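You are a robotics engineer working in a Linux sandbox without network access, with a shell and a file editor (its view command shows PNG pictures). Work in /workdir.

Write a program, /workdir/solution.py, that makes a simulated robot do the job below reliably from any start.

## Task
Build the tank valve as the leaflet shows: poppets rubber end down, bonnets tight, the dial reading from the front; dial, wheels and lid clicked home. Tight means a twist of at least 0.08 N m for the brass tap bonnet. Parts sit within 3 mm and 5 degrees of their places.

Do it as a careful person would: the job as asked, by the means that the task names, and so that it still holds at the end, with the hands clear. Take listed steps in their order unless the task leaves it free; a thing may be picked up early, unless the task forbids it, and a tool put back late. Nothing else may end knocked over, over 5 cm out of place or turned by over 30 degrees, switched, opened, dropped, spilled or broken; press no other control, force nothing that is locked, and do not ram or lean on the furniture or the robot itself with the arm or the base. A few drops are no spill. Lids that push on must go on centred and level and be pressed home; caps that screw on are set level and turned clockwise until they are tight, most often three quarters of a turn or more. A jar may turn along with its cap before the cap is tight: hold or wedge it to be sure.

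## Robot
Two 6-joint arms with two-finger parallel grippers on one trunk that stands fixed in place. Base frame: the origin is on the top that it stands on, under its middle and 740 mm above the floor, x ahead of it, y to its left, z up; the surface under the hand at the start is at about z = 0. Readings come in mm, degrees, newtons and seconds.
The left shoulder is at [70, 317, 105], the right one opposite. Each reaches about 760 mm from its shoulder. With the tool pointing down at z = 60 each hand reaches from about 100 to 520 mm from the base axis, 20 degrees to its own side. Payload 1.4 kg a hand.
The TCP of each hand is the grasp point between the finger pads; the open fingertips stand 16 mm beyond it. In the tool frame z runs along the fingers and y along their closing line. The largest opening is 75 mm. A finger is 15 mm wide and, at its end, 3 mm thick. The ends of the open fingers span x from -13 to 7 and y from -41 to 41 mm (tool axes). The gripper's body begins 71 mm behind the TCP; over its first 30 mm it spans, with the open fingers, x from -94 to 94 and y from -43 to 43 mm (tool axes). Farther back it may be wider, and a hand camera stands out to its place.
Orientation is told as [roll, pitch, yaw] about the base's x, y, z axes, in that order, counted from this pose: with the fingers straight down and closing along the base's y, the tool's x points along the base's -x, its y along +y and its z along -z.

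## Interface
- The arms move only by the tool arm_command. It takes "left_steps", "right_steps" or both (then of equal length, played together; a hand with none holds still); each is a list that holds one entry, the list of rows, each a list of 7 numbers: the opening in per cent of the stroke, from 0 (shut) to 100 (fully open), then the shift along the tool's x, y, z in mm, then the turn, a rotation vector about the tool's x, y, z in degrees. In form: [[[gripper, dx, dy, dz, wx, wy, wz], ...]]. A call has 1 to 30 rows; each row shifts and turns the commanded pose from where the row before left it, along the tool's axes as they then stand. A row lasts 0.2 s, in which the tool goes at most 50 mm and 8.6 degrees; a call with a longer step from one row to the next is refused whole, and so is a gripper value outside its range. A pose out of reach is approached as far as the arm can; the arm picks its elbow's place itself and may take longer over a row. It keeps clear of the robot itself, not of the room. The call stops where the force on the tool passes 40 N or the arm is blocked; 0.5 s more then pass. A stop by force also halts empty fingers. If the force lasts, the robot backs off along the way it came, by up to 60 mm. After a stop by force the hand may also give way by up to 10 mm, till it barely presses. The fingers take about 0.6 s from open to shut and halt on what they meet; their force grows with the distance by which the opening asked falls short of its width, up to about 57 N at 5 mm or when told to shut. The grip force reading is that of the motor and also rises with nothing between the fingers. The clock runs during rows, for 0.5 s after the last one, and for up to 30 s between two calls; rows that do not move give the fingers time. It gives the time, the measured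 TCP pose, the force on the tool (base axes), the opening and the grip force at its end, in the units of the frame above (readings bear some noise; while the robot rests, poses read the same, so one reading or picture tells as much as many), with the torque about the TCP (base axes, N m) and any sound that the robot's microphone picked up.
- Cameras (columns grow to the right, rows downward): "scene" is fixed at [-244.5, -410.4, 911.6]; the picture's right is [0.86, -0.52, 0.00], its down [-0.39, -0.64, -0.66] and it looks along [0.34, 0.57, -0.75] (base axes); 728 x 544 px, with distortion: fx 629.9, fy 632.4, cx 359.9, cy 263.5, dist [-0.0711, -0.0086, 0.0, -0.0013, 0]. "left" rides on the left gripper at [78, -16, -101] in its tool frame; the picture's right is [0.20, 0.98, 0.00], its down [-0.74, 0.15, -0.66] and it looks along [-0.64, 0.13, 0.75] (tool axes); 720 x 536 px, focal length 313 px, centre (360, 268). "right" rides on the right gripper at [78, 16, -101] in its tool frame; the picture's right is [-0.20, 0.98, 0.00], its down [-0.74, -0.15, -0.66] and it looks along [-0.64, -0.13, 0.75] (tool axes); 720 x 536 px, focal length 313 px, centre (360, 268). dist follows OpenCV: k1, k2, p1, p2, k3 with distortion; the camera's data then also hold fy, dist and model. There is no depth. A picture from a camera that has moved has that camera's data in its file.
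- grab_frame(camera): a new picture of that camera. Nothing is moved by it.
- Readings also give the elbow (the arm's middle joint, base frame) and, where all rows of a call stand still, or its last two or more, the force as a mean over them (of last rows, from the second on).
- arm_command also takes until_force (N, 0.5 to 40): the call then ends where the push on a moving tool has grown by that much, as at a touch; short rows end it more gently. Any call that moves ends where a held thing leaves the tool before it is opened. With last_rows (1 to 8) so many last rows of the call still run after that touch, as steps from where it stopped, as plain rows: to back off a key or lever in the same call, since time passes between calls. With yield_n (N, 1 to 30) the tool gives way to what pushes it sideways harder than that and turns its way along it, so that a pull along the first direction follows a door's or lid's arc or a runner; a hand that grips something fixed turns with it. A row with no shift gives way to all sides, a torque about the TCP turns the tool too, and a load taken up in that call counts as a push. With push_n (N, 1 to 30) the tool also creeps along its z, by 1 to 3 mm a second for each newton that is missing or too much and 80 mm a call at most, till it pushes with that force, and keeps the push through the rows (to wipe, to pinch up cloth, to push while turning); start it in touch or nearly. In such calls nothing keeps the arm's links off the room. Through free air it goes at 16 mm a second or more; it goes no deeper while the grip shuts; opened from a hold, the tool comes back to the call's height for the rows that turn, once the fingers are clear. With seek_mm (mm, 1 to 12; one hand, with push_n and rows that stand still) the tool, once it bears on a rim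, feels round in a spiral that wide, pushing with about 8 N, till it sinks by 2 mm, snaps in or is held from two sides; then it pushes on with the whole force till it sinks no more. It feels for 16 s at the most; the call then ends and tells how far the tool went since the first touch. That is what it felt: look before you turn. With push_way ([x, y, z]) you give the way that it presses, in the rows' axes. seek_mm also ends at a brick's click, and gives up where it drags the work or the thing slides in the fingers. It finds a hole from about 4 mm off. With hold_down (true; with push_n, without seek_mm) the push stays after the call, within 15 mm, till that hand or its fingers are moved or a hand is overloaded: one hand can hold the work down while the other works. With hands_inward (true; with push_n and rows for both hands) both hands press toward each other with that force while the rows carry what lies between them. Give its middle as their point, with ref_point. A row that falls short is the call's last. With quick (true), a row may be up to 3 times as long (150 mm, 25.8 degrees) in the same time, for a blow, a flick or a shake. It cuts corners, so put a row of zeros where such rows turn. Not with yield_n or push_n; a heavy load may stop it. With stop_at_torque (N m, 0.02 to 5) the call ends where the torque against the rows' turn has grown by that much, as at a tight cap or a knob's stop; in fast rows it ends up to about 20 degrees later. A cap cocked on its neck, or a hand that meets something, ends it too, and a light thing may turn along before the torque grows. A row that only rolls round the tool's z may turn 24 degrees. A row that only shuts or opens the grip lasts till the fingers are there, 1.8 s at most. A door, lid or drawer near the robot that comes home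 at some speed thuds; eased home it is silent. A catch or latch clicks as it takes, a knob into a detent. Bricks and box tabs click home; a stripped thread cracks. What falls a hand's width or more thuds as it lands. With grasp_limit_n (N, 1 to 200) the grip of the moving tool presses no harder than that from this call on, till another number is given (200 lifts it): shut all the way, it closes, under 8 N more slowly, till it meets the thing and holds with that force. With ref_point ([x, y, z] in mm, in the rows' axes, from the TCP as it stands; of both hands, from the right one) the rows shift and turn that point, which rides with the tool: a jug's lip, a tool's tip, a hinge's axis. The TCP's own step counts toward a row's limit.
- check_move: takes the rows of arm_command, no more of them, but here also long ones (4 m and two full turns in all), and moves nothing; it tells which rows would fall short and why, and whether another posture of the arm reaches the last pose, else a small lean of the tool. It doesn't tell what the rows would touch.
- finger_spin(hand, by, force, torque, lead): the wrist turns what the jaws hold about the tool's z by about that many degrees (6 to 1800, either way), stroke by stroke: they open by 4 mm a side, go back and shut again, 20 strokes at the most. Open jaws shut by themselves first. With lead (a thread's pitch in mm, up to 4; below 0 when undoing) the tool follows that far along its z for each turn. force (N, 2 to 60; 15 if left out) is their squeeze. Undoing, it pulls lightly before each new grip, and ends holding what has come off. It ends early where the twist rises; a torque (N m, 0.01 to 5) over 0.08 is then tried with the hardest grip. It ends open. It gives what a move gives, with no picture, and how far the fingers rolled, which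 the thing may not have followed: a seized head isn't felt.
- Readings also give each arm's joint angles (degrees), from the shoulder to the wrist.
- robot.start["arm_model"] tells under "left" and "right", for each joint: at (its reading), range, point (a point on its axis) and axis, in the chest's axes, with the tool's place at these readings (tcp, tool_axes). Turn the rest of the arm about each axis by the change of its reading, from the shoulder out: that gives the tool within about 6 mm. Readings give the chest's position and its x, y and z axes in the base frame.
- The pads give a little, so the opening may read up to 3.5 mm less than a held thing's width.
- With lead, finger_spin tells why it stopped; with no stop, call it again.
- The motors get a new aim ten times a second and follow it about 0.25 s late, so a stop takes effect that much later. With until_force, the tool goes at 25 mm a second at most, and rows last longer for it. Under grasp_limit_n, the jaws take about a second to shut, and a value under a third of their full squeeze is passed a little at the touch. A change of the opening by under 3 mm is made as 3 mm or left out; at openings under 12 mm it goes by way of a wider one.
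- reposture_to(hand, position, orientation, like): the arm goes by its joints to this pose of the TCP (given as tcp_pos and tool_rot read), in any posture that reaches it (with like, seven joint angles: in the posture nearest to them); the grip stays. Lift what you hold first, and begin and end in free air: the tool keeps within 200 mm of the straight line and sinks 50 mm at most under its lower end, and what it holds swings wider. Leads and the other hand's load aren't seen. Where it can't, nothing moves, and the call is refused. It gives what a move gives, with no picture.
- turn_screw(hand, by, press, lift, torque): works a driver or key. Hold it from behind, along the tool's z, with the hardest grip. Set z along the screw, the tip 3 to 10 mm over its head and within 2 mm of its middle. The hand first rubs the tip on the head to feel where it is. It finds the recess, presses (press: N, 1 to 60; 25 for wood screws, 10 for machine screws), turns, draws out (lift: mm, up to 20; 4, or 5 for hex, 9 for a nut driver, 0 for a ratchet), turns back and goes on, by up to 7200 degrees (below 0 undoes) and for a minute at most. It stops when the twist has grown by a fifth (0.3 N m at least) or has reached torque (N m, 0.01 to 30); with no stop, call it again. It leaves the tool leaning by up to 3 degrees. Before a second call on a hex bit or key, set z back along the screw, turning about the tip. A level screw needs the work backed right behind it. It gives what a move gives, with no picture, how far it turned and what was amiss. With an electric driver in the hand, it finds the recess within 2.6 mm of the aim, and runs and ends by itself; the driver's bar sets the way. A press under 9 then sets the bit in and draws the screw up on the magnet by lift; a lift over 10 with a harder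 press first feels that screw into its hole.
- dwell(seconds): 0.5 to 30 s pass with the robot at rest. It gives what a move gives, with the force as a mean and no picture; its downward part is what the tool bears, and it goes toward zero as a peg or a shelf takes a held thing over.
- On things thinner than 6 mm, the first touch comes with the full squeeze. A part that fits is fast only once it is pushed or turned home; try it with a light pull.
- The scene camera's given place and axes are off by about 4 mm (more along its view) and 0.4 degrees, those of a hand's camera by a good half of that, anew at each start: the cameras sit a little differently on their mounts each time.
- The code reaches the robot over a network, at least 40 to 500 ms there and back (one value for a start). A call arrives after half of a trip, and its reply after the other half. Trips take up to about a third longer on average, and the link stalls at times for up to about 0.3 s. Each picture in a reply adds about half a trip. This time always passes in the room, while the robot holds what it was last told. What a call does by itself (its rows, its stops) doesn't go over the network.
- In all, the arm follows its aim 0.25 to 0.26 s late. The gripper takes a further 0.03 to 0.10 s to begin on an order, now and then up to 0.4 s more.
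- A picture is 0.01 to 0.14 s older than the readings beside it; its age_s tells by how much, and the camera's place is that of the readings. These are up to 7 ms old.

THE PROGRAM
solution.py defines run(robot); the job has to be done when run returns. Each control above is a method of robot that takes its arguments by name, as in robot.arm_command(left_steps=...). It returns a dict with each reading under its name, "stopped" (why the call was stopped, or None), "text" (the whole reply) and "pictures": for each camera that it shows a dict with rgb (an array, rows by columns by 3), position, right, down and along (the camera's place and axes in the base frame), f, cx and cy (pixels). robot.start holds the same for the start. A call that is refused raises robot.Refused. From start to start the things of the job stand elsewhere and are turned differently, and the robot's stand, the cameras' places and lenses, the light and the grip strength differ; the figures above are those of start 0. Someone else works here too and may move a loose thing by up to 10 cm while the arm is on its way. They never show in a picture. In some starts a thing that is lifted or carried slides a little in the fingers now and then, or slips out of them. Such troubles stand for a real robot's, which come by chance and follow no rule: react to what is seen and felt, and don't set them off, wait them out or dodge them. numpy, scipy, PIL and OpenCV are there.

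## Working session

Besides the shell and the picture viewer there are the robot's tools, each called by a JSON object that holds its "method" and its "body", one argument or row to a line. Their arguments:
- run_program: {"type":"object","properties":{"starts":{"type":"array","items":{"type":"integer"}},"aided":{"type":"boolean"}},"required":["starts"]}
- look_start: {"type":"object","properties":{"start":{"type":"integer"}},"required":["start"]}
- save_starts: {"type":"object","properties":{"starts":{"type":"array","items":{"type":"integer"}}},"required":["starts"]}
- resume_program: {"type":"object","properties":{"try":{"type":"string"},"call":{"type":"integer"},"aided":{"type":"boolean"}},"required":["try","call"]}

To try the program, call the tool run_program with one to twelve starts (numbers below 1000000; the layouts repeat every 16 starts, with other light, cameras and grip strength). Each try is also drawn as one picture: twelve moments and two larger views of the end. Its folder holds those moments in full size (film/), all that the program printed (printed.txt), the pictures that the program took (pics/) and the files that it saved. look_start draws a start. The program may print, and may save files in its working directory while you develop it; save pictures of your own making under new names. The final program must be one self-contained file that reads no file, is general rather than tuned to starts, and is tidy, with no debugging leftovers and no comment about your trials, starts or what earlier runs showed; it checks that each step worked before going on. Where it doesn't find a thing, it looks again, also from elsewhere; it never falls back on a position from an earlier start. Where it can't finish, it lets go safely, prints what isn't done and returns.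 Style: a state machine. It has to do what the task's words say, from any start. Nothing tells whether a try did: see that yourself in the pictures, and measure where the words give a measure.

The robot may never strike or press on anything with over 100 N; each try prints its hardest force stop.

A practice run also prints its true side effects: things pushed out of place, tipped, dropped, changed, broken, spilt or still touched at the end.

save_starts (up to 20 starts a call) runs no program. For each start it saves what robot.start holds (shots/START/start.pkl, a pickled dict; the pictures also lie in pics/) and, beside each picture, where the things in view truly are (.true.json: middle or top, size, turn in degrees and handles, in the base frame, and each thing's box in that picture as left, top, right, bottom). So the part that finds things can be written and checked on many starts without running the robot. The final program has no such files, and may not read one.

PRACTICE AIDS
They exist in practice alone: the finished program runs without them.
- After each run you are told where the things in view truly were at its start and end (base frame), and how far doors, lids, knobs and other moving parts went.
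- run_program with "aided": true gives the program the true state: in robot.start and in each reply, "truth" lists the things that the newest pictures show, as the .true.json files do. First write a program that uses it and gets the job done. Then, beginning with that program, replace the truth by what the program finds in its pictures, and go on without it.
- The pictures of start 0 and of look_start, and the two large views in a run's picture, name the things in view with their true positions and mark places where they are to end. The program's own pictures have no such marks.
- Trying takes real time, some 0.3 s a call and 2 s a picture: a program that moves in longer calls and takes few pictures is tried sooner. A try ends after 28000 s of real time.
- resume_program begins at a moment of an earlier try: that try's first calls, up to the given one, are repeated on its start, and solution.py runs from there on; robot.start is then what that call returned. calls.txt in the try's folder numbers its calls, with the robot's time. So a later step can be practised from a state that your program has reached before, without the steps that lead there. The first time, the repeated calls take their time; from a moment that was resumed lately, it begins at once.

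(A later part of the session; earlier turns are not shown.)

```bash
cd /workdir && sed -n 345,440p runs/019_start137/log.txt | cut -c1-300 | grep -v "lag mm" | sed 's/stops so far: 2, the hardest at 202 N//'; grep -n "finger_spin" runs/019_start137/calls.txt | head; sed -n 105,118p runs/019_start137/calls.txt | cut -c1-300
```

```text
 430 c153       fin r 0 {'hand': 'right', 'by': 290, 'force': 20, 'torque': 0.2, 'lead': 1.25} t467 tcp [329.4, 62.0, 108.6] F [3.4, 5.7, -0.1] w 0.0  fingers rolled: 0.0 strokes: 0 stopped: the jaws are shut, and hold nothing
 431 c154       arm r 3 {'until_force': 12} t469 tcp [327.9, 62.4, 109.7] F [8.6, 10.5, -2.4] w 0.0 
 431 c155       arm r 1  t470 tcp [327.5, 62.1, 109.5] F [9.7, 12.0, 0.8] w 0.0 
 432 c156       arm r 1  t470 tcp [328.1, 61.7, 109.3] F [8.7, 12.7, 1.2] w 0.0 right hand out of reach, approached as far as the arm can: row 1 (row 1: joint 4 at its end (1 is at the shoulder); short by 6.0 mm and 2.0 degrees) 
 432 c157       arm r 1  t472 tcp [327.8, 61.5, 109.0] F [9.0, 14.0, 3.7] w 0.0 right hand out of reach, approached as far as the arm can: row 1 (row 1: joint 4 at its end (1 is at the shoulder); short by 7.0 mm and 2.0 degrees) 
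 432 c158       fin r 0 {'hand': 'right', 'by': 290, 'force': 20, 'torque': 0.2, 'lead': 1.25} t473 tcp [327.7, 61.6, 108.6] F [6.8, 8.7, 2.2] w 0.0  fingers rolled: 0.0 strokes: 0 stopped: the jaws are shut, and hold nothing
 433 c159       arm r 2 {'until_force': 12} t474 tcp [327.7, 61.6, 108.6] F [7.0, 8.7, 1.3] w 0.0 right hand out of reach, approached as far as the arm can: row 1 (row 1: joint 4 at its end (1 is at the shoulder); short by 5.0 mm and 2.0 degrees) 
 433 c160       arm r 1  t475 tcp [327.5, 61.4, 108.5] F [7.1, 9.2, 1.1] w 0.0 right hand out of reach, approached as far as the arm can: row 1 (row 1: joint 4 at its end (1 is at the shoulder); short by 7.0 mm and 2.0 degrees) 
 433 c161       arm r 1  t476 tcp [327.3, 61.2, 108.5] F [6.6, 11.7, 5.7] w 0.0 right hand out of reach, approached as far as the arm can: row 1 (row 1: joint 4 at its end (1 is at the shoulder); short by 7.0 mm and 2.0 degrees) 
 434 c162       arm r 1  t477 tcp [327.3, 61.2, 108.8] F [7.8, 13.7, 6.5] w 0.0 right hand out of reach, approached as far as the arm can: row 1 (row 1: joint 4 at its end (1 is at the shoulder); short by 8.0 mm and 3.0 degrees) 
 434 c163       fin r 0 {'hand': 'right', 'by': 290, 'force': 20, 'torque': 0.2, 'lead': 1.25} t478 tcp [327.3, 61.3, 108.3] F [7.0, 9.2, 1.9] w 0.0  fingers rolled: 0.0 strokes: 0 stopped: the jaws are shut, and hold nothing
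 435 c164       arm r 2 {'until_force': 12} t479 tcp [327.4, 61.4, 108.5] F [7.5, 10.8, 3.2] w 0.0 right hand out of reach, approached as far as the arm can: row 1 (row 1: joint 4 at its end (1 is at the shoulder); short by 4.0 mm and 2.0 degrees) 
 435 c165       arm r 1  t480 tcp [326.6, 61.4, 107.8] F [8.0, 10.8, 4.3] w 0.0 right hand out of reach, approached as far as the arm can: row 1 (row 1: joint 4 at its end (1 is at the shoulder); short by 7.0 mm and 2.0 degrees) 
 435 c166       arm r 1  t481 tcp [326.7, 61.2, 107.9] F [8.8, 13.5, 7.8] w 0.0 right hand out of reach, approached as far as the arm can: row 1 (row 1: joint 4 at its end (1 is at the shoulder); short by 8.0 mm and 3.0 degrees) 
 436 c167       arm r 1  t482 tcp [326.4, 61.2, 107.8] F [8.1, 11.9, 6.3] w 0.0 right hand out of reach, approached as far as the arm can: row 1 (row 1: joint 4 at its end (1 is at the shoulder); short by 7.0 mm and 3.0 degrees) 
 436 c168       fin r 0 {'hand': 'right', 'by': 290, 'force': 20, 'torque': 0.2, 'lead': 1.25} t483 tcp [327.0, 61.3, 108.1] F [7.4, 13.6, 6.5] w 0.0  fingers rolled: 0.0 strokes: 0 stopped: the jaws are shut, and hold nothing
 437 c169       arm r 2 {'until_force': 12} t484 tcp [327.0, 61.2, 108.0] F [7.7, 13.1, 6.4] w 0.0 right hand out of reach, approached as far as the arm can: row 1 (row 1: joint 4 at its end (1 is at the shoulder); short by 4.0 mm and 2.0 degrees) 
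 437 c170       arm r 1  t485 tcp [326.7, 61.1, 107.7] F [7.3, 10.9, 7.8] w 0.0 right hand out of reach, approached as far as the arm can: row 1 (row 1: joint 4 at its end (1 is at the shoulder); short by 8.0 mm and 3.0 degrees) 
 438 c171       arm r 1  t486 tcp [326.5, 60.7, 107.6] F [8.0, 14.2, 7.4] w 0.0 right hand out of reach, approached as far as the arm can: row 1 (row 1: joint 4 at its end (1 is at the shoulder); short by 8.0 mm and 3.0 degrees) 
 438 c172       arm r 1  t487 tcp [326.6, 60.5, 107.2] F [6.4, 12.4, 8.3] w 0.0 right hand out of reach, approached as far as the arm can: row 1 (row 1: joint 4 at its end (1 is at the shoulder); short by 7.0 mm and 3.0 degrees) 
 438 c173       fin r 0 {'hand': 'right', 'by': 290, 'force': 20, 'torque': 0.2, 'lead': 1.25} t488 tcp [326.4, 60.7, 107.2] F [8.4, 13.3, 7.9] w 0.0  fingers rolled: 0.0 strokes: 0 stopped: the jaws are shut, and hold nothing
 439 c174       arm r 2 {'until_force': 12} t489 tcp [326.3, 60.7, 107.2] F [9.7, 12.8, 7.1] w 0.0 right hand out of reach, approached as far as the arm can: row 1 (row 1: joint 4 at its end (1 is at the shoulder); short by 4.0 mm and 2.0 degrees) 
 439 c175       arm r 1  t490 tcp [325.8, 61.1, 107.0] F [7.3, 11.5, 7.6] w 0.0 right hand out of reach, approached as far as the arm can: row 1 (row 1: joint 4 at its end (1 is at the shoulder); short by 7.0 mm and 3.0 degrees) 
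 440 c176       arm r 1  t491 tcp [325.9, 60.1, 106.2] F [8.7, 14.5, 8.6] w 0.0 right hand out of reach, approached as far as the arm can: row 1 (row 1: joint 4 at its end (1 is at the shoulder); short by 7.0 mm and 3.0 degrees) 
 440 c177       arm r 1  t492 tcp [326.1, 60.3, 106.4] F [7.8, 12.2, 8.2] w 0.0 right hand out of reach, approached as far as the arm can: row 1 (row 1: joint 4 at its end (1 is at the shoulder); short by 7.0 mm and 3.0 degrees) 
 440 c178       fin r 0 {'hand': 'right', 'by': 290, 'force': 20, 'torque': 0.2, 'lead': 1.25} t494 tcp [326.0, 60.1, 106.2] F [7.5, 14.6, 9.9] w 0.0  fingers rolled: 0.0 strokes: 0 stopped: the jaws are shut, and hold nothing
 441 c179       arm r 2 {'until_force': 12} t494 tcp [326.0, 60.1, 106.1] F [9.1, 14.6, 9.2] w 0.0 right hand out of reach, approached as far as the arm can: row 1 (row 1: joint 4 at its end (1 is at the shoulder); short by 4.0 mm and 2.0 degrees) 
 441 c180       arm r 1  t496 tcp [325.9, 60.1, 106.2] F [7.8, 14.9, 10.0] w 0.0 right hand out of reach, approached as far as the arm can: row 1 (row 1: joint 4 at its end (1 is at the shoulder); short by 7.0 mm and 3.0 degrees) 
 442 c181       arm r 1  t496 tcp [325.7, 60.0, 106.0] F [8.8, 15.2, 12.1] w 0.0 right hand out of reach, approached as far as the arm can: row 1 (row 1: joint 4 at its end (1 is at the shoulder); short by 8.0 mm and 4.0 degrees) 
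 442 c182       arm r 1  t498 tcp [325.6, 60.1, 105.8] F [7.6, 14.3, 11.6] w 0.0 right hand out of reach, approached as far as the arm can: row 1 (row 1: joint 4 at its end (1 is at the shoulder); short by 6.0 mm and 4.0 degrees) 
 442 c183       fin r 0 {'hand': 'right', 'by': 290, 'force': 20, 'torque': 0.2, 'lead': 1.25} t499 tcp [325.7, 60.0, 105.8] F [7.4, 12.5, 8.0] w 0.0  fingers rolled: 0.0 strokes: 0 stopped: the jaws are shut, and hold nothing
 443 c184       arm r 4  t500 tcp [325.7, 60.0, 105.8] F [7.3, 13.6, 8.5] w 0.0 right hand out of reach, approached as far as the arm can: row 1 (row 1: joint 4 at its end (1 is at the shoulder); short by 8.0 mm and 0.0 degrees) 
 443 c184 CHECK
 444 c185    base valve q0.23 1131 at [314.8  -0.9  38.2] tilt 0.8 yaw 0.5
 444 c185       base off [-0.3 -0.2 -0.3 -0.   0.8  0.5]
 444 c185    check bonnet q0.46 199 at [329.4  26.4  96.2] tilt 2.7 yaw 54.2
 444 c185       off [-0.5 -0.4  8.  -2.1  1.8  0. ] likeness  fast False
 444 c185 SCREW
 445 c186       arm r 11  t502 tcp [336.0, 73.8, 112.7] F [11.5, 15.9, 3.6] w 32.2 right hand out of reach, approached as far as the arm can: row 1 (row 1: joint 4 at its end (1 is at the shoulder); short by 9.0 mm and 1.0 degrees) 
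 445 c186 PRINT Setback: the right arm did not arrive (None)
 445 c186 RECOVER
 445 c187       arm r 3  t503 tcp [347.4, 87.4, 119.0] F [-1.2, 0.1, -0.4] w 41.0 stops so far: 3, the hardest at 202 N stopped in row 1 (right hand): the arm was blocked (hand on something outside); the commanded pose is now the measured one
 446 c188       arm r 4  t505 tcp [340.0, 75.8, 143.9] F [-0.3, 2.0, 0.2] w 41.0 stops so far: 3, the hardest at 202 N
 446 c188 SURVEY
 446 c188 PLAN
 446 c188 CHECK
 447 c189    base valve q0.82 953 at [315.8  -0.6  39.2] tilt 0.2 yaw -0.1
 447 c189       base off [ 0.2 -0.1  0.7  0.2  0.1 -0.1]
 447 c189    check bonnet q0.79 238 at [329.9  26.1  89.6] tilt 1.2 yaw 107.6
 447 c189       off [-0.5 -0.4  1.4 -0.8  0.9  0. ] likeness  fast False
 447 c189 SCREW
 448 c190       arm r 22  t511 tcp [284.6, -299.5, 431.1] F [-0.1, 0.6, -1.5] w 41.0 stops so far: 3, the hardest at 202 N
 450 c191       arm l 13  t514 tcp [332.5, 28.7, 129.4] F [-1.5, 0.8, -0.5] w 33.8 stops so far: 3, the hardest at 202 N
 450 c192    base valve q0.80 885 at [315.1  -1.1  38.8] tilt 0.2 yaw -0.1
 450 c192       base off [-0.4 -0.4  0.3 -0.   0.2 -0.1]
 451 c193       arm l 6 {'until_force': 12} t517 tcp [326.4, 29.3, 102.2] F [-0.1, 0.1, -0.8] w 33.8 stops so far: 3, the hardest at 202 N
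 451 c194       arm l 1  t518 tcp [329.1, 28.1, 104.2] F [-1.7, 0.3, 0.3] w 33.8 stops so far: 3, the hardest at 202 N
 461 c195       fin l 0 {'hand': 'left', 'by': 290, 'force': 20, 'torque': 0.2, 'lead': 1.25} t539 tcp [330.7, 29.1, 100.9] F [0.2, -0.3, -0.5] w 34.7 stops so far: 3, the hardest at 202 N fingers rolled: 290.0 strokes: 3
 461 c196       arm l 1 {'until_force': 12} t540 tcp [328.2, 30.8, 101.5] F [1.6, -1.4, -0.2] w 34.7 stops so far: 3, the hardest at 202 N
 462 c197       arm l 1  t541 tcp [326.5, 30.8, 101.9] F [0.8, -0.3, 0.5] w 34.7 stops so far: 3, the hardest at 202 N
 476 c198       fin l 0 {'hand': 'left', 'by': 290, 'force': 20, 'torque': 0.2, 'lead': 1.25} t573 tcp [328.1, 28.1, 101.5] F [1.3, -1.1, 0.0] w 34.6 stops so far: 3, the hardest at 202 N fingers rolled: 52.0 strokes: 4 stopped: the twist at the wrist rose to the torque asked for
 477 c199       arm l 1 {'until_force': 12} t574 tcp [330.0, 28.2, 103.6] F [-1.4, 1.0, -0.9] w 34.6 stops so far: 3, the hardest at 202 N
109:109 280.8 s finger_spin
114:114 307.2 s finger_spin
118:118 348.9 s finger_spin
123:123 370.8 s finger_spin
128:128 378.2 s finger_spin
133:133 386.7 s finger_spin
143:143 420.1 s finger_spin
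148:148 459.5 s finger_spin
153:153 467.2 s finger_spin
158:158 472.7 s finger_spin
105 242.5 s arm_command
106 242.8 s grab_frame
107 245.0 s arm_command
108 246.0 s arm_command
109 280.8 s finger_spin
110 281.8 s arm_command
111 282.9 s arm_command
112 283.8 s arm_command
113 284.8 s arm_command
114 307.2 s finger_spin
115 310.4 s arm_command
116 311.4 s arm_command
117 312.5 s arm_command
118 348.9 s finger_spin
```

```bash
cd /workdir && for k in 018_start128 018_start129 019_start130 019_start131 019_start132 019_start133 019_start134 019_start135 019_start136 019_start139 019_start140 019_start141 019_start142; do echo $k; grep " fin " runs/$k/log.txt | sed "s/{'hand.*1.25}//; s/  */ /g" | cut -c1-190; done
```

```text
018_start128
 163 c100 fin l 0 t270 tcp [328.3, 277.3, 101.8] F [0.0, 1.1, -0.4] w 34.5 fingers rolled: 290.0 strokes: 3
 173 c102 fin l 0 t290 tcp [329.1, 276.5, 101.4] F [0.3, -0.8, 0.1] w 34.7 fingers rolled: 290.0 strokes: 3
 185 c105 fin l 0 t320 tcp [329.7, 276.4, 102.6] F [-0.4, 0.3, 0.1] w 34.5 fingers rolled: 290.0 strokes: 3
 196 c107 fin l 0 t340 tcp [330.0, 275.8, 103.1] F [0.9, -0.7, 0.7] w 34.7 fingers rolled: 290.0 strokes: 3
 214 c110 fin l 0 t379 tcp [328.6, 277.0, 103.5] F [-1.0, -0.2, 0.0] w 34.7 fingers rolled: 245.0 strokes: 4 stopped: the twist at the wrist rose to the torque asked for
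 220 c112 fin l 0 t392 tcp [328.9, 277.1, 99.5] F [0.6, 0.0, 1.0] w 34.5 fingers rolled: 0.0 strokes: 2 stopped: the twist at the wrist rose to the torque asked for
 282 c151 fin l 0 t496 tcp [328.9, 221.9, 103.6] F [-1.0, -0.2, -0.5] w 34.7 fingers rolled: 290.0 strokes: 4
 293 c153 fin l 0 t517 tcp [330.6, 220.2, 102.1] F [0.8, -0.1, -0.2] w 34.5 fingers rolled: 290.0 strokes: 3
 308 c155 fin l 0 t546 tcp [329.1, 221.7, 103.3] F [1.0, -0.1, 0.2] w 34.5 fingers rolled: 290.0 strokes: 3
 321 c157 fin l 0 t566 tcp [329.4, 221.0, 104.0] F [0.6, 0.2, -0.7] w 34.5 fingers rolled: 290.0 strokes: 3
 342 c161 fin l 0 t612 tcp [329.2, 221.6, 103.3] F [0.0, -0.2, -0.3] w 54.7 fingers rolled: 238.0 strokes: 4 stopped: the twist at the wrist rose to the torque asked for
 350 c163 fin l 0 t627 tcp [329.0, 221.4, 99.2] F [1.0, 0.1, -0.2] w 35.4 fingers rolled: 0.0 strokes: 2 stopped: the twist at the wrist rose to the torque asked for
018_start129
 166 c115 fin r 0 t265 tcp [328.4, -273.4, 100.1] F [0.2, -0.2, 0.7] w 34.6 fingers rolled: 290.0 strokes: 3
 179 c118 fin r 0 t293 tcp [329.3, -273.5, 101.1] F [-0.1, 0.2, 0.3] w 34.6 fingers rolled: 290.0 strokes: 3
 193 c120 fin r 0 t320 tcp [327.6, -272.5, 100.7] F [1.3, 0.5, 0.9] w 34.6 fingers rolled: 290.0 strokes: 4
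 203 c122 fin r 0 t339 tcp [329.6, -273.4, 100.1] F [0.4, 0.1, 0.3] w 34.6 fingers rolled: 290.0 strokes: 3
 220 c124 fin r 0 t374 tcp [328.7, -273.2, 100.4] F [-0.1, 0.1, 0.0] w 34.6 fingers rolled: 249.0 strokes: 4 stopped: the twist at the wrist rose to the torque asked for
 226 c126 fin r 0 t387 tcp [326.7, -274.0, 100.3] F [-0.1, -0.4, -0.1] w 34.1 fingers rolled: 0.0 strokes: 2 stopped: the twist at the wrist rose to the torque asked for
 266 c152 fin r 0 t454 tcp [329.5, -327.7, 100.0] F [0.0, -0.1, 0.0] w 34.6 fingers rolled: 290.0 strokes: 3
 278 c154 fin r 0 t473 tcp [328.4, -328.5, 100.1] F [-0.2, -0.1, -0.1] w 34.6 fingers rolled: 290.0 strokes: 3
 290 c156 fin r 0 t500 tcp [329.1, -327.2, 100.6] F [0.5, 0.3, -0.4] w 34.6 fingers rolled: 290.0 strokes: 3
 301 c159 fin r 0 t520 tcp [329.3, -328.1, 100.0] F [0.1, -1.3, -0.3] w 34.6 fingers rolled: 290.0 strokes: 3
 318 c162 fin r 0 t556 tcp [329.2, -328.1, 100.9] F [1.0, -0.1, -0.5] w 33.8 fingers rolled: 245.0 strokes: 4 stopped: the twist at the wrist rose to the torque asked for
 324 c164 fin r 0 t569 tcp [327.3, -328.3, 99.5] F [-0.1, 0.2, -0.1] w 34.6 fingers rolled: 0.0 strokes: 2 stopped: the twist at the wrist rose to the torque asked for
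019_start130
 357 c102 fin r 0 t284 tcp [335.2, -80.5, 97.1] F [-0.6, -0.1, -0.2] w 34.8 fingers rolled: 290.0 strokes: 3
 372 c105 fin r 0 t315 tcp [335.3, -80.1, 99.5] F [1.2, 0.0, 0.4] w 34.8 fingers rolled: 290.0 strokes: 4
 383 c107 fin r 0 t336 tcp [336.6, -81.6, 101.4] F [0.1, -0.6, 0.4] w 34.8 fingers rolled: 290.0 strokes: 3
 395 c110 fin r 0 t367 tcp [335.9, -79.8, 100.1] F [-0.3, -0.4, 0.7] w 34.8 fingers rolled: 290.0 strokes: 3
 408 c113 fin r 0 t398 tcp [332.6, -82.7, 98.7] F [0.5, -0.5, -0.2] w 34.8 fingers rolled: 238.0 strokes: 4 stopped: the twist at the wrist rose to the torque asked for
 413 c115 fin r 0 t412 tcp [334.2, -81.9, 102.9] F [-0.8, -0.1, -1.3] w 34.3 fingers rolled: 0.0 strokes: 2 stopped: the twist at the wrist rose to the torque asked for
 450 c140 fin r 0 t485 tcp [334.5, -133.7, 96.8] F [-0.1, -0.2, -0.6] w 34.8 fingers rolled: 290.0 strokes: 4
 461 c142 fin r 0 t507 tcp [333.9, -133.6, 99.2] F [-0.3, -0.9, -1.7] w 34.8 fingers rolled: 290.0 strokes: 3
 477 c145 fin r 0 t538 tcp [335.2, -133.0, 99.0] F [-0.2, 0.5, 0.2] w 34.8 fingers rolled: 290.0 strokes: 3
 487 c147 fin r 0 t560 tcp [333.3, -133.9, 99.5] F [0.2, -0.2, 0.3] w 34.8 fingers rolled: 290.0 strokes: 3
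 503 c150 fin r 0 t599 tcp [334.6, -133.0, 101.5] F [-0.8, -0.2, -0.4] w 34.6 fingers rolled: 243.0 strokes: 4 stopped: the twist at the wrist rose to the torque asked for
 517 c152 fin r 0 t627 tcp [311.6, -129.1, 104.8] F [-0.1, -0.3, -0.4] w 7.9 fingers rolled: 76.0 strokes: 3 stopped: the grip shut on nothing
 526 c157 fin r 0 t648 tcp [311.6, -127.3, 102.4] F [-0.4, -0.2, 0.4] w 0.0 fingers rolled: 0.0 strokes: 1 stopped: the grip shut on nothing
 529 c162 fin r 0 t657 tcp [314.6, -129.6, 106.8] F [-10.7, 3.9, 3.2] w 0.0 fingers rolled: 0.0 strokes: 0 stopped: the jaws are shut, and hold nothing
 532 c167 fin r 0 t665 tcp [318.0, -130.6, 108.9] F [-13.7, 3.6, 2.7] w 0.0 fingers rolled: 0.0 strokes: 0 stopped: the jaws are shut, and hold nothing
 543 c173 fin r 0 t686 tcp [332.5, -134.9, 101.9] F [0.8, 0.7, -0.1] w 34.8 fingers rolled: 0.0 strokes: 2 stopped: the twist at the wrist rose to the torque asked for
 551 c175 fin r 0 t699 tcp [333.5, -134.8, 102.0] F [-0.8, 0.2, 0.2] w 34.6 fingers rolled: 0.0 strokes: 2 stopped: the twist at the wrist rose to the torque asked for
019_start131
 351 c101 fin r 0 t255 tcp [326.4, -70.7, 101.3] F [-0.2, 0.6, 0.3] w 34.6 fingers rolled: 290.0 strokes: 4
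 360 c103 fin r 0 t275 tcp [327.2, -71.1, 101.5] F [-0.9, -0.6, 0.3] w 34.6 fingers rolled: 290.0 strokes: 3
 372 c105 fin r 0 t302 tcp [327.1, -71.2, 102.2] F [0.5, 0.3, 0.0] w 34.6 fingers rolled: 290.0 strokes: 3
 382 c107 fin r 0 t322 tcp [327.9, -71.2, 102.4] F [-1.1, 0.0, -0.9] w 34.6 fingers rolled: 290.0 strokes: 3
 397 c111 fin r 0 t360 tcp [327.5, -70.9, 102.5] F [-0.4, -0.3, -1.1] w 34.6 fingers rolled: 238.0 strokes: 4 stopped: the twist at the wrist rose to the torque asked for
 402 c113 fin r 0 t373 tcp [326.6, -72.8, 99.4] F [0.8, 0.7, -0.7] w 35.7 fingers rolled: 0.0 strokes: 2 stopped: the twist at the wrist rose to the torque asked for
 451 c155 fin r 0 t464 tcp [327.3, -124.6, 102.6] F [0.5, -0.7, 0.4] w 34.6 fingers rolled: 290.0 strokes: 4
 462 c157 fin r 0 t484 tcp [327.0, -124.8, 101.1] F [-0.5, 0.3, 0.2] w 34.6 fingers rolled: 290.0 strokes: 3
 476 c159 fin r 0 t512 tcp [327.6, -124.8, 103.5] F [-0.7, -0.1, -0.1] w 34.3 fingers rolled: 290.0 strokes: 3
 485 c161 fin r 0 t532 tcp [327.2, -125.1, 101.7] F [0.8, -0.2, 1.0] w 34.3 fingers rolled: 290.0 strokes: 3
 501 c163 fin r 0 t567 tcp [327.3, -125.3, 103.1] F [-1.1, 0.5, -0.2] w 34.6 fingers rolled: 243.0 strokes: 4 stopped: the twist at the wrist rose to the torque asked for
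 508 c165 fin r 0 t580 tcp [327.5, -125.5, 99.7] F [0.4, 0.8, -0.7] w 34.3 fingers rolled: 0.0 strokes: 2 stopped: the twist at the wrist rose to the torque asked for
019_start132
 366 c108 fin r 0 t256 tcp [330.2, -68.7, 101.8] F [0.5, 0.5, 0.1] w 34.8 fingers rolled: 290.0 strokes: 4
 376 c110 fin r 0 t275 tcp [330.0, -69.3, 101.5] F [0.7, 0.2, -0.1] w 34.8 fingers rolled: 290.0 strokes: 3
 389 c114 fin r 0 t305 tcp [330.0, -70.0, 103.8] F [-0.2, -0.5, -0.1] w 34.6 fingers rolled: 290.0 strokes: 3
 399 c118 fin r 0 t327 tcp [330.9, -68.1, 98.8] F [0.0, 0.4, -0.1] w 34.8 fingers rolled: 290.0 strokes: 3
 415 c120 fin r 0 t365 tcp [331.2, -70.8, 103.9] F [0.4, -0.8, 0.6] w 34.0 fingers rolled: 239.0 strokes: 4 stopped: the twist at the wrist rose to the torque asked for
 421 c122 fin r 0 t378 tcp [331.4, -70.7, 100.5] F [0.4, 1.3, 0.6] w 34.6 fingers rolled: 0.0 strokes: 2 stopped: the twist at the wrist rose to the torque asked for
 460 c152 fin r 0 t456 tcp [331.0, -123.1, 102.4] F [-0.2, 0.5, -0.3] w 34.8 fingers rolled: 290.0 strokes: 4
 472 c155 fin r 0 t476 tcp [330.4, -124.3, 100.4] F [-0.4, -0.9, 0.6] w 34.8 fingers rolled: 290.0 strokes: 3
 485 c157 fin r 0 t504 tcp [329.9, -123.4, 101.9] F [-0.7, -1.1, -0.1] w 34.8 fingers rolled: 290.0 strokes: 3
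 497 c162 fin r 0 t526 tcp [330.2, -123.4, 100.4] F [-0.7, -0.3, -0.5] w 34.8 fingers rolled: 290.0 strokes: 3
 516 c165 fin r 0 t564 tcp [331.2, -125.6, 102.4] F [0.0, 1.2, 0.6] w 34.6 fingers rolled: 239.0 strokes: 4 stopped: the twist at the wrist rose to the torque asked for
 521 c167 fin r 0 t577 tcp [330.9, -125.6, 99.5] F [-1.3, -0.2, 0.5] w 34.8 fingers rolled: 0.0 strokes: 2 stopped: the twist at the wrist rose to the torque asked for
019_start133
 335 c105 fin r 0 t274 tcp [332.3, -269.4, 103.1] F [1.0, 0.0, 0.7] w 34.8 fingers rolled: 290.0 strokes: 3
 349 c108 fin r 0 t305 tcp [330.0, -268.1, 102.6] F [0.4, 0.1, -0.2] w 34.8 fingers rolled: 290.0 strokes: 3
 362 c111 fin r 0 t336 tcp [333.5, -265.6, 102.9] F [1.1, -0.6, -0.6] w 34.8 fingers rolled: 290.0 strokes: 4
 373 c113 fin r 0 t357 tcp [331.0, -268.3, 102.7] F [1.3, -0.1, 0.4] w 33.8 fingers rolled: 290.0 strokes: 3
 389 c116 fin r 0 t396 tcp [332.1, -270.3, 100.9] F [-0.1, -0.6, 0.0] w 34.8 fingers rolled: 249.0 strokes: 4 stopped: the twist at the wrist rose to the torque asked for
 395 c118 fin r 0 t410 tcp [331.2, -271.7, 102.3] F [-0.8, -0.4, -0.2] w 34.3 fingers rolled: 5.0 strokes: 2 stopped: the twist at the wrist rose to the torque asked for
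 445 c157 fin r 0 t516 tcp [332.2, -325.9, 103.4] F [-0.6, -0.8, -0.7] w 34.8 fingers rolled: 290.0 strokes: 4
 456 c160 fin r 0 t538 tcp [330.8, -324.9, 102.3] F [0.8, -0.2, -0.3] w 34.8 fingers rolled: 290.0 strokes: 3
 470 c163 fin r 0 t569 tcp [331.8, -325.1, 104.0] F [0.0, -0.6, -0.4] w 34.8 fingers rolled: 290.0 strokes: 3
 482 c166 fin r 0 t591 tcp [331.9, -325.7, 103.0] F [0.0, -0.3, 0.0] w 34.8 fingers rolled: 290.0 strokes: 3
 495 c169 fin r 0 t621 tcp [330.7, -326.3, 103.0] F [0.8, -0.1, 0.1] w 34.8 fingers rolled: 290.0 strokes: 3
 507 c172 fin r 0 t648 tcp [333.8, -323.0, 103.2] F [0.1, 0.3, -0.6] w 34.8 fingers rolled: 61.0 strokes: 3 stopped: the twist at the wrist rose to the torque asked for
 514 c174 fin r 0 t661 tcp [334.2, -320.9, 104.4] F [0.9, -0.6, -0.4] w 34.6 fingers rolled: 0.0 strokes: 2 stopped: the twist at the wrist rose to the torque asked for
019_start134
 408 c112 fin r 0 t315 tcp [331.6, -177.1, 97.1] F [-0.5, 0.4, -0.2] w 34.6 fingers rolled: 290.0 strokes: 4
 417 c115 fin r 0 t337 tcp [331.7, -176.8, 98.4] F [0.8, 0.1, -0.1] w 34.6 fingers rolled: 290.0 strokes: 3
 428 c118 fin r 0 t365 tcp [333.2, -177.1, 96.6] F [-0.1, -0.3, -0.1] w 34.6 fingers rolled: 290.0 strokes: 3
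 438 c121 fin r 0 t387 tcp [331.7, -177.6, 98.4] F [0.7, 0.1, -0.1] w 34.6 fingers rolled: 290.0 strokes: 3
 453 c125 fin r 0 t425 tcp [331.8, -177.1, 97.5] F [0.2, -0.1, -0.5] w 34.2 fingers rolled: 249.0 strokes: 4 stopped: the twist at the wrist rose to the torque asked for
 458 c127 fin r 0 t438 tcp [331.9, -177.7, 99.8] F [1.4, -0.2, 0.7] w 35.5 fingers rolled: 0.0 strokes: 2 stopped: the twist at the wrist rose to the torque asked for
 514 c167 fin r 0 t541 tcp [330.4, -230.0, 96.3] F [0.4, -0.1, -0.9] w 34.6 fingers rolled: 290.0 strokes: 3
 527 c170 fin r 0 t569 tcp [330.9, -229.9, 96.5] F [-0.5, 0.1, 0.4] w 34.6 fingers rolled: 290.0 strokes: 3
 541 c173 fin r 0 t598 tcp [330.8, -230.0, 97.5] F [-1.1, -0.2, 0.3] w 34.6 fingers rolled: 290.0 strokes: 3
 549 c175 fin r 0 t618 tcp [331.5, -231.5, 96.2] F [0.9, -0.6, 0.0] w 34.6 fingers rolled: 290.0 strokes: 3
 566 c178 fin r 0 t653 tcp [330.2, -230.5, 96.4] F [-0.4, 0.3, 0.4] w 33.9 fingers rolled: 242.0 strokes: 4 stopped: the twist at the wrist rose to the torque asked for
 574 c180 fin r 0 t666 tcp [330.3, -230.2, 100.5] F [-1.5, 0.4, 0.5] w 34.9 fingers rolled: 0.0 strokes: 2 stopped: the twist at the wrist rose to the torque asked for
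019_start135
 394 c120 fin r 0 t300 tcp [329.4, -62.9, 102.8] F [0.3, -0.7, 0.0] w 34.7 fingers rolled: 290.0 strokes: 4
 404 c122 fin r 0 t320 tcp [329.0, -65.1, 101.4] F [1.0, 0.1, 0.6] w 34.7 fingers rolled: 290.0 strokes: 3
 415 c125 fin r 0 t349 tcp [329.4, -63.4, 102.3] F [0.2, 0.5, -0.7] w 34.6 fingers rolled: 290.0 strokes: 3
 424 c127 fin r 0 t369 tcp [329.6, -65.3, 101.0] F [0.5, 0.2, 0.6] w 34.6 fingers rolled: 290.0 strokes: 3
 439 c130 fin r 0 t406 tcp [330.1, -64.9, 100.8] F [-0.2, 0.8, 1.0] w 34.1 fingers rolled: 239.0 strokes: 4 stopped: the twist at the wrist rose to the torque asked for
 448 c132 fin r 0 t432 tcp [332.0, -70.4, 99.6] F [-0.8, -1.1, 0.0] w 35.1 fingers rolled: 90.0 strokes: 4 stopped: the twist at the wrist rose to the torque asked for
 489 c160 fin r 0 t509 tcp [329.7, -118.2, 101.9] F [-1.3, -1.4, -0.8] w 34.7 fingers rolled: 290.0 strokes: 4
 500 c164 fin r 0 t531 tcp [328.9, -120.3, 101.6] F [-0.4, -0.5, 0.1] w 34.7 fingers rolled: 290.0 strokes: 3
 514 c166 fin r 0 t560 tcp [329.8, -119.9, 101.6] F [0.7, 0.4, 0.3] w 34.7 fingers rolled: 290.0 strokes: 3
 527 c169 fin r 0 t581 tcp [330.0, -119.1, 100.9] F [-1.5, 0.4, -0.2] w 34.6 fingers rolled: 290.0 strokes: 3
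 543 c171 fin r 0 t618 tcp [330.4, -120.1, 100.3] F [0.3, 0.9, -0.2] w 34.6 fingers rolled: 243.0 strokes: 4 stopped: the twist at the wrist rose to the torque asked for
 547 c173 fin r 0 t631 tcp [330.7, -117.3, 101.0] F [1.2, 1.3, 0.6] w 34.5 fingers rolled: 5.0 strokes: 2 stopped: the twist at the wrist rose to the torque asked for
019_start136
 347 c107 fin l 0 t240 tcp [328.5, 25.2, 98.6] F [-0.2, -1.3, 1.4] w 34.7 fingers rolled: 290.0 strokes: 3
 359 c109 fin l 0 t267 tcp [330.1, 26.8, 97.2] F [0.5, -1.0, 0.8] w 34.6 fingers rolled: 290.0 strokes: 3
 368 c111 fin l 0 t288 tcp [327.3, 25.4, 100.6] F [-0.1, 0.1, -0.7] w 34.7 fingers rolled: 290.0 strokes: 3
 380 c113 fin l 0 t317 tcp [328.5, 26.2, 96.4] F [0.2, 0.3, -0.3] w 34.6 fingers rolled: 290.0 strokes: 3
 397 c116 fin l 0 t354 tcp [328.1, 26.1, 97.9] F [0.1, -0.2, -0.7] w 33.7 fingers rolled: 280.0 strokes: 5 stopped: the twist at the wrist rose to the torque asked for
 402 c118 fin l 0 t367 tcp [326.5, 25.6, 103.1] F [-1.0, 1.3, -0.9] w 34.4 fingers rolled: 0.0 strokes: 2 stopped: the twist at the wrist rose to the torque asked for
019_start139
 378 c109 fin l 0 t253 tcp [328.6, 24.4, 103.6] F [0.6, -1.3, -0.7] w 34.7 fingers rolled: 290.0 strokes: 3
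 390 c111 fin l 0 t282 tcp [329.0, 24.1, 105.1] F [0.0, -1.7, 0.4] w 34.4 fingers rolled: 290.0 strokes: 3
 399 c113 fin l 0 t302 tcp [328.9, 24.4, 103.3] F [0.0, 0.0, -0.3] w 34.6 fingers rolled: 290.0 strokes: 3
 410 c116 fin l 0 t330 tcp [330.3, 23.7, 107.4] F [-0.7, 0.8, -0.7] w 34.4 fingers rolled: 290.0 strokes: 3
 425 c118 fin l 0 t366 tcp [328.5, 23.5, 105.1] F [-0.1, -0.3, 0.4] w 34.6 fingers rolled: 280.0 strokes: 5 stopped: the twist at the wrist rose to the torque asked for
 431 c120 fin l 0 t379 tcp [327.4, 22.8, 101.4] F [0.5, -0.2, 0.5] w 35.0 fingers rolled: 0.0 strokes: 2 stopped: the twist at the wrist rose to the torque asked for
 484 c168 fin r 0 t482 tcp [331.2, -26.4, 99.1] F [1.1, 1.1, -0.4] w 34.6 fingers rolled: 290.0 strokes: 3
 498 c171 fin r 0 t511 tcp [330.2, -26.4, 101.7] F [-0.4, -1.5, 0.0] w 34.7 fingers rolled: 290.0 strokes: 4
 509 c173 fin r 0 t531 tcp [331.0, -26.4, 100.3] F [-1.0, 0.1, -0.5] w 34.7 fingers rolled: 290.0 strokes: 3
 522 c175 fin r 0 t559 tcp [330.8, -26.1, 100.0] F [0.2, 0.5, 0.9] w 34.6 fingers rolled: 290.0 strokes: 3
 537 c177 fin r 0 t586 tcp [330.2, -28.8, 100.2] F [-0.1, -0.4, -0.4] w 34.7 fingers rolled: 243.0 strokes: 4 stopped: the twist at the wrist rose to the torque asked for
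 542 c179 fin r 0 t599 tcp [330.0, -28.7, 99.5] F [-0.2, 0.7, 0.4] w 34.2 fingers rolled: 0.0 strokes: 2 stopped: the twist at the wrist rose to the torque asked for
019_start140
 355 c111 fin r 0 t305 tcp [329.3, -67.9, 100.4] F [-1.2, -0.7, 0.0] w 34.6 fingers rolled: 290.0 strokes: 4
 364 c114 fin r 0 t326 tcp [329.3, -70.1, 99.3] F [0.9, -0.1, 1.4] w 34.6 fingers rolled: 290.0 strokes: 3
 376 c117 fin r 0 t355 tcp [329.9, -68.1, 101.5] F [-0.6, -1.3, -0.8] w 34.6 fingers rolled: 290.0 strokes: 3
 387 c119 fin r 0 t375 tcp [328.9, -70.0, 99.3] F [-0.2, 0.1, 0.0] w 34.6 fingers rolled: 290.0 strokes: 3
 400 c122 fin r 0 t412 tcp [330.5, -68.6, 100.6] F [0.5, 0.4, 0.4] w 34.6 fingers rolled: 239.0 strokes: 4 stopped: the twist at the wrist rose to the torque asked for
 406 c127 fin r 0 t429 tcp [330.7, -69.2, 100.9] F [-0.5, 0.5, -0.8] w 34.2 fingers rolled: 0.0 strokes: 2 stopped: the twist at the wrist rose to the torque asked for
 458 c168 fin r 0 t540 tcp [329.8, -123.3, 100.6] F [-0.7, -0.3, -0.4] w 34.6 fingers rolled: 290.0 strokes: 4
 468 c170 fin r 0 t561 tcp [329.4, -124.8, 100.1] F [0.3, 0.2, 0.1] w 34.6 fingers rolled: 290.0 strokes: 3
 483 c173 fin r 0 t590 tcp [329.8, -122.8, 101.4] F [-0.9, -0.7, -0.4] w 34.6 fingers rolled: 290.0 strokes: 3
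 492 c175 fin r 0 t611 tcp [329.6, -125.0, 99.7] F [-0.6, 0.5, 0.1] w 34.6 fingers rolled: 290.0 strokes: 3
 506 c177 fin r 0 t648 tcp [331.1, -124.0, 100.1] F [-0.2, 0.6, 0.9] w 33.8 fingers rolled: 244.0 strokes: 4 stopped: the twist at the wrist rose to the torque asked for
 513 c179 fin r 0 t662 tcp [330.9, -123.8, 99.6] F [0.2, 1.0, -0.3] w 35.3 fingers rolled: 0.0 strokes: 2 stopped: the twist at the wrist rose to the torque asked for
019_start141
 381 c113 fin l 0 t265 tcp [325.8, 17.1, 104.0] F [-0.3, -0.2, -1.0] w 34.6 fingers rolled: 290.0 strokes: 3
 394 c116 fin l 0 t295 tcp [327.6, 16.7, 105.6] F [0.3, -0.7, 0.2] w 34.6 fingers rolled: 290.0 strokes: 3
 407 c119 fin l 0 t325 tcp [328.4, 17.5, 101.7] F [-1.3, 0.9, -1.2] w 34.6 fingers rolled: 290.0 strokes: 3
 414 c121 fin l 0 t344 tcp [326.2, 15.4, 105.9] F [-0.3, 1.5, -0.1] w 34.3 fingers rolled: 290.0 strokes: 3
 429 c124 fin l 0 t380 tcp [326.2, 15.5, 104.0] F [-1.3, 0.6, -0.7] w 34.6 fingers rolled: 242.0 strokes: 4 stopped: the twist at the wrist rose to the torque asked for
 434 c126 fin l 0 t392 tcp [324.9, 16.2, 100.9] F [1.2, -0.3, -0.9] w 34.6 fingers rolled: 0.0 strokes: 2 stopped: the twist at the wrist rose to the torque asked for
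 522 c193 fin l 0 t524 tcp [316.5, -34.3, 104.2] F [1.8, -0.5, -0.4] w 34.6 fingers rolled: 290.0 strokes: 3
 536 c198 fin l 0 t558 tcp [306.0, -42.7, 100.9] F [1.3, -2.3, -0.1] w 0.0 fingers rolled: 250.0 strokes: 2 stopped: the grip shut on nothing
019_start142
 333 c98 fin r 0 t264 tcp [328.2, -166.1, 98.0] F [-0.4, -0.8, -0.5] w 54.7 fingers rolled: 290.0 strokes: 4
 345 c101 fin r 0 t288 tcp [329.6, -167.8, 100.8] F [0.8, 0.5, -0.4] w 34.7 fingers rolled: 290.0 strokes: 3
 360 c103 fin r 0 t317 tcp [328.9, -166.6, 99.1] F [0.2, 0.1, -1.0] w 34.7 fingers rolled: 290.0 strokes: 3
 369 c105 fin r 0 t338 tcp [329.1, -167.3, 101.1] F [0.5, 0.0, -0.9] w 34.7 fingers rolled: 290.0 strokes: 3
 385 c107 fin r 0 t375 tcp [328.8, -167.0, 98.7] F [0.3, -0.1, 0.0] w 33.9 fingers rolled: 249.0 strokes: 4 stopped: the twist at the wrist rose to the torque asked for
 390 c109 fin r 0 t388 tcp [329.0, -166.6, 102.8] F [0.0, -0.6, -0.6] w 34.2 fingers rolled: 0.0 strokes: 2 stopped: the twist at the wrist rose to the torque asked for
 427 c137 fin r 0 t462 tcp [329.8, -224.3, 99.7] F [-0.4, 1.0, 0.4] w 34.7 fingers rolled: 290.0 strokes: 3
 437 c140 fin r 0 t493 tcp [329.5, -224.1, 98.1] F [0.4, 0.9, -0.4] w 34.7 fingers rolled: 290.0 strokes: 3
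 449 c143 fin r 0 t523 tcp [329.8, -222.8, 97.6] F [0.1, -0.4, -0.5] w 34.6 fingers rolled: 290.0 strokes: 3
 459 c145 fin r 0 t544 tcp [329.4, -225.0, 100.4] F [1.5, -0.7, 0.2] w 34.7 fingers rolled: 290.0 strokes: 3
 475 c148 fin r 0 t581 tcp [330.0, -225.1, 96.9] F [-0.2, -0.2, 1.0] w 33.9 fingers rolled: 242.0 strokes: 4 stopped: the twist at the wrist rose to the torque asked for
 482 c150 fin r 0 t594 tcp [329.9, -224.8, 100.4] F [1.1, 0.5, 0.5] w 34.7 fingers rolled: 0.0 strokes: 2 stopped: the twist at the wrist rose to the torque asked for
```

```bash
cd /workdir && grep -n "PRINT\|MOVE" runs/019_start135/log.txt | cut -c1-200 | head -40; grep -n "green wheel has slid" runs/019_start135/log.txt
```

```text
88: 306 c45  MOVE left poppet right cost 4.4 from [173.4 -78.   14.1] tilt 0/0 w 12 bite 4 final
142: 330 c65  MOVE right poppet left cost 7.0 from [380.5 126.6  24.2] tilt 23/23 w 12 bite 4 final
199: 349 c85  MOVE left bonnet right cost 3.5 from [138.3 182.1  16.2] tilt 15/15 w 22 bite 4.0 final
217: 355 c93  PRINT Setback: the fingers did not get down to the bonnet
225: 357 c95  MOVE left bonnet right cost 3.5 from [136.9 182.9  17.5] tilt 15/15 w 22 bite 4.0 final
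315: 450 c134 MOVE right bonnet left cost 26.2 from [232.9 255.2  10.9] tilt 38/52 w 25 bite 4 final
410: 549 c175 MOVE rotor right cost 4.9 from [456.9 -40.5  10. ] tilt 0/0 w 20 bite 4 final
471: 574 c198 MOVE dial left cost 5.8 from [347.5 327.2   7.5] tilt 15/15 w 36 bite 4 final
538: 603 c224 MOVE red wheel right cost 3.3 from [259.1 145.9   8. ] tilt 15/15 w 33 bite 4 final
606: 632 c250 MOVE green wheel right cost 4.0 from [449.3  64.9   8. ] tilt 23/23 w 33 bite 4 final
687: 662 c281 PRINT Setback: the green wheel has slid in the fingers
703: 678 c289 PRINT Setback: the green wheel does not get down to the bench there
719: 693 c297 PRINT Setback: the green wheel does not get down to the bench there
733: 707 c304 PRINT Setback: the green wheel does not get down to the bench there
747: 720 c311 PRINT Setback: the green wheel does not get down to the bench there
754: 730 c314 PRINT Setback: the right arm did not arrive (None)
773: 745 c322 MOVE green wheel right cost 5.2 from [180.2 210.    8. ] tilt 23/23 w 33 bite 4 final
838: 767 c347 MOVE housing right cost 3.0 from [ 314.  -405.3   37.6] tilt 15/15 w 3 bite 8 final
893: 784 c367 MOVE left hose stub right cost 10.9 from [ 147.7 -190.9   18.9] tilt 8/7 w 31.5 bite 5 final
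943: 798 c384 MOVE right hose stub right cost 6.3 from [ 401.7 -233.7   18.9] tilt 15/15 w 31.5 bite 5 final
991: 812 c400 MOVE lid left cost 6.2 from [574.6 193.8  13.4] tilt 23/22 w 37 bite 5 final
1012: 822 c409 PRINT Setback: the left arm did not arrive (None)
1018: 827 c411 PRINT Setback: the left arm did not arrive (None)
1036: 836 c418 MOVE lid right cost 5.8 from [240.3 179.6  13.4] tilt 23/22 w 37 bite 5 final
1057: 845 c427 PRINT Setback: the right arm did not arrive (None)
1061: 850 c428 PRINT Setback: the right arm did not arrive (stopped in row 26 (right hand): the force on the tool passed its limit at 54 N (the readings are from after the stop); the commanded pose is
1078: 858 c434 MOVE lid right cost 5.8 from [240.2 179.5  13.4] tilt 23/23 w 37 bite 5 final
1083: 859 c435 MOVE lid right cost 5.8 from [240.  179.9  13.4] tilt 15/15 w 37 bite 5 final
1102: 868 c443 PRINT Setback: the right arm did not arrive (None)
1106: 871 c444 PRINT Setback: the right arm did not arrive (stopped in row 11 (right hand): the arm was blocked; the commanded pose is now the measured one)
1111: 875 c445 PRINT Setback: the right arm did not arrive (None)
1118: 883 c448 PRINT Setback: the right arm did not arrive (None)
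1123: 888 c450 PRINT Setback: the right arm did not arrive (stopped in row 19 (right hand): the force on the tool passed its limit at 40 N (the readings are from after the stop); the commanded pose is
1129: 894 c452 PRINT Setback: the right arm did not arrive (None)
1133: 897 c453 PRINT Setback: the right arm did not arrive (stopped in row 23 (right hand): the force on the tool passed its limit at 42 N (the readings are from after the stop); the commanded pose is
1138: 899 c454 PRINT Setback: the right arm did not arrive (None)
1152: 905 c460 PRINT Setback: the lid does not get down to the bench there
1166: 914 c467 PRINT Setback: the lid does not get down to the bench there
1181: 924 c474 PRINT Setback: the lid does not get down to the bench there
1197: 935 c482 PRINT Setback: the lid does not get down to the bench there
687: 662 c281 PRINT Setback: the green wheel has slid in the fingers
```

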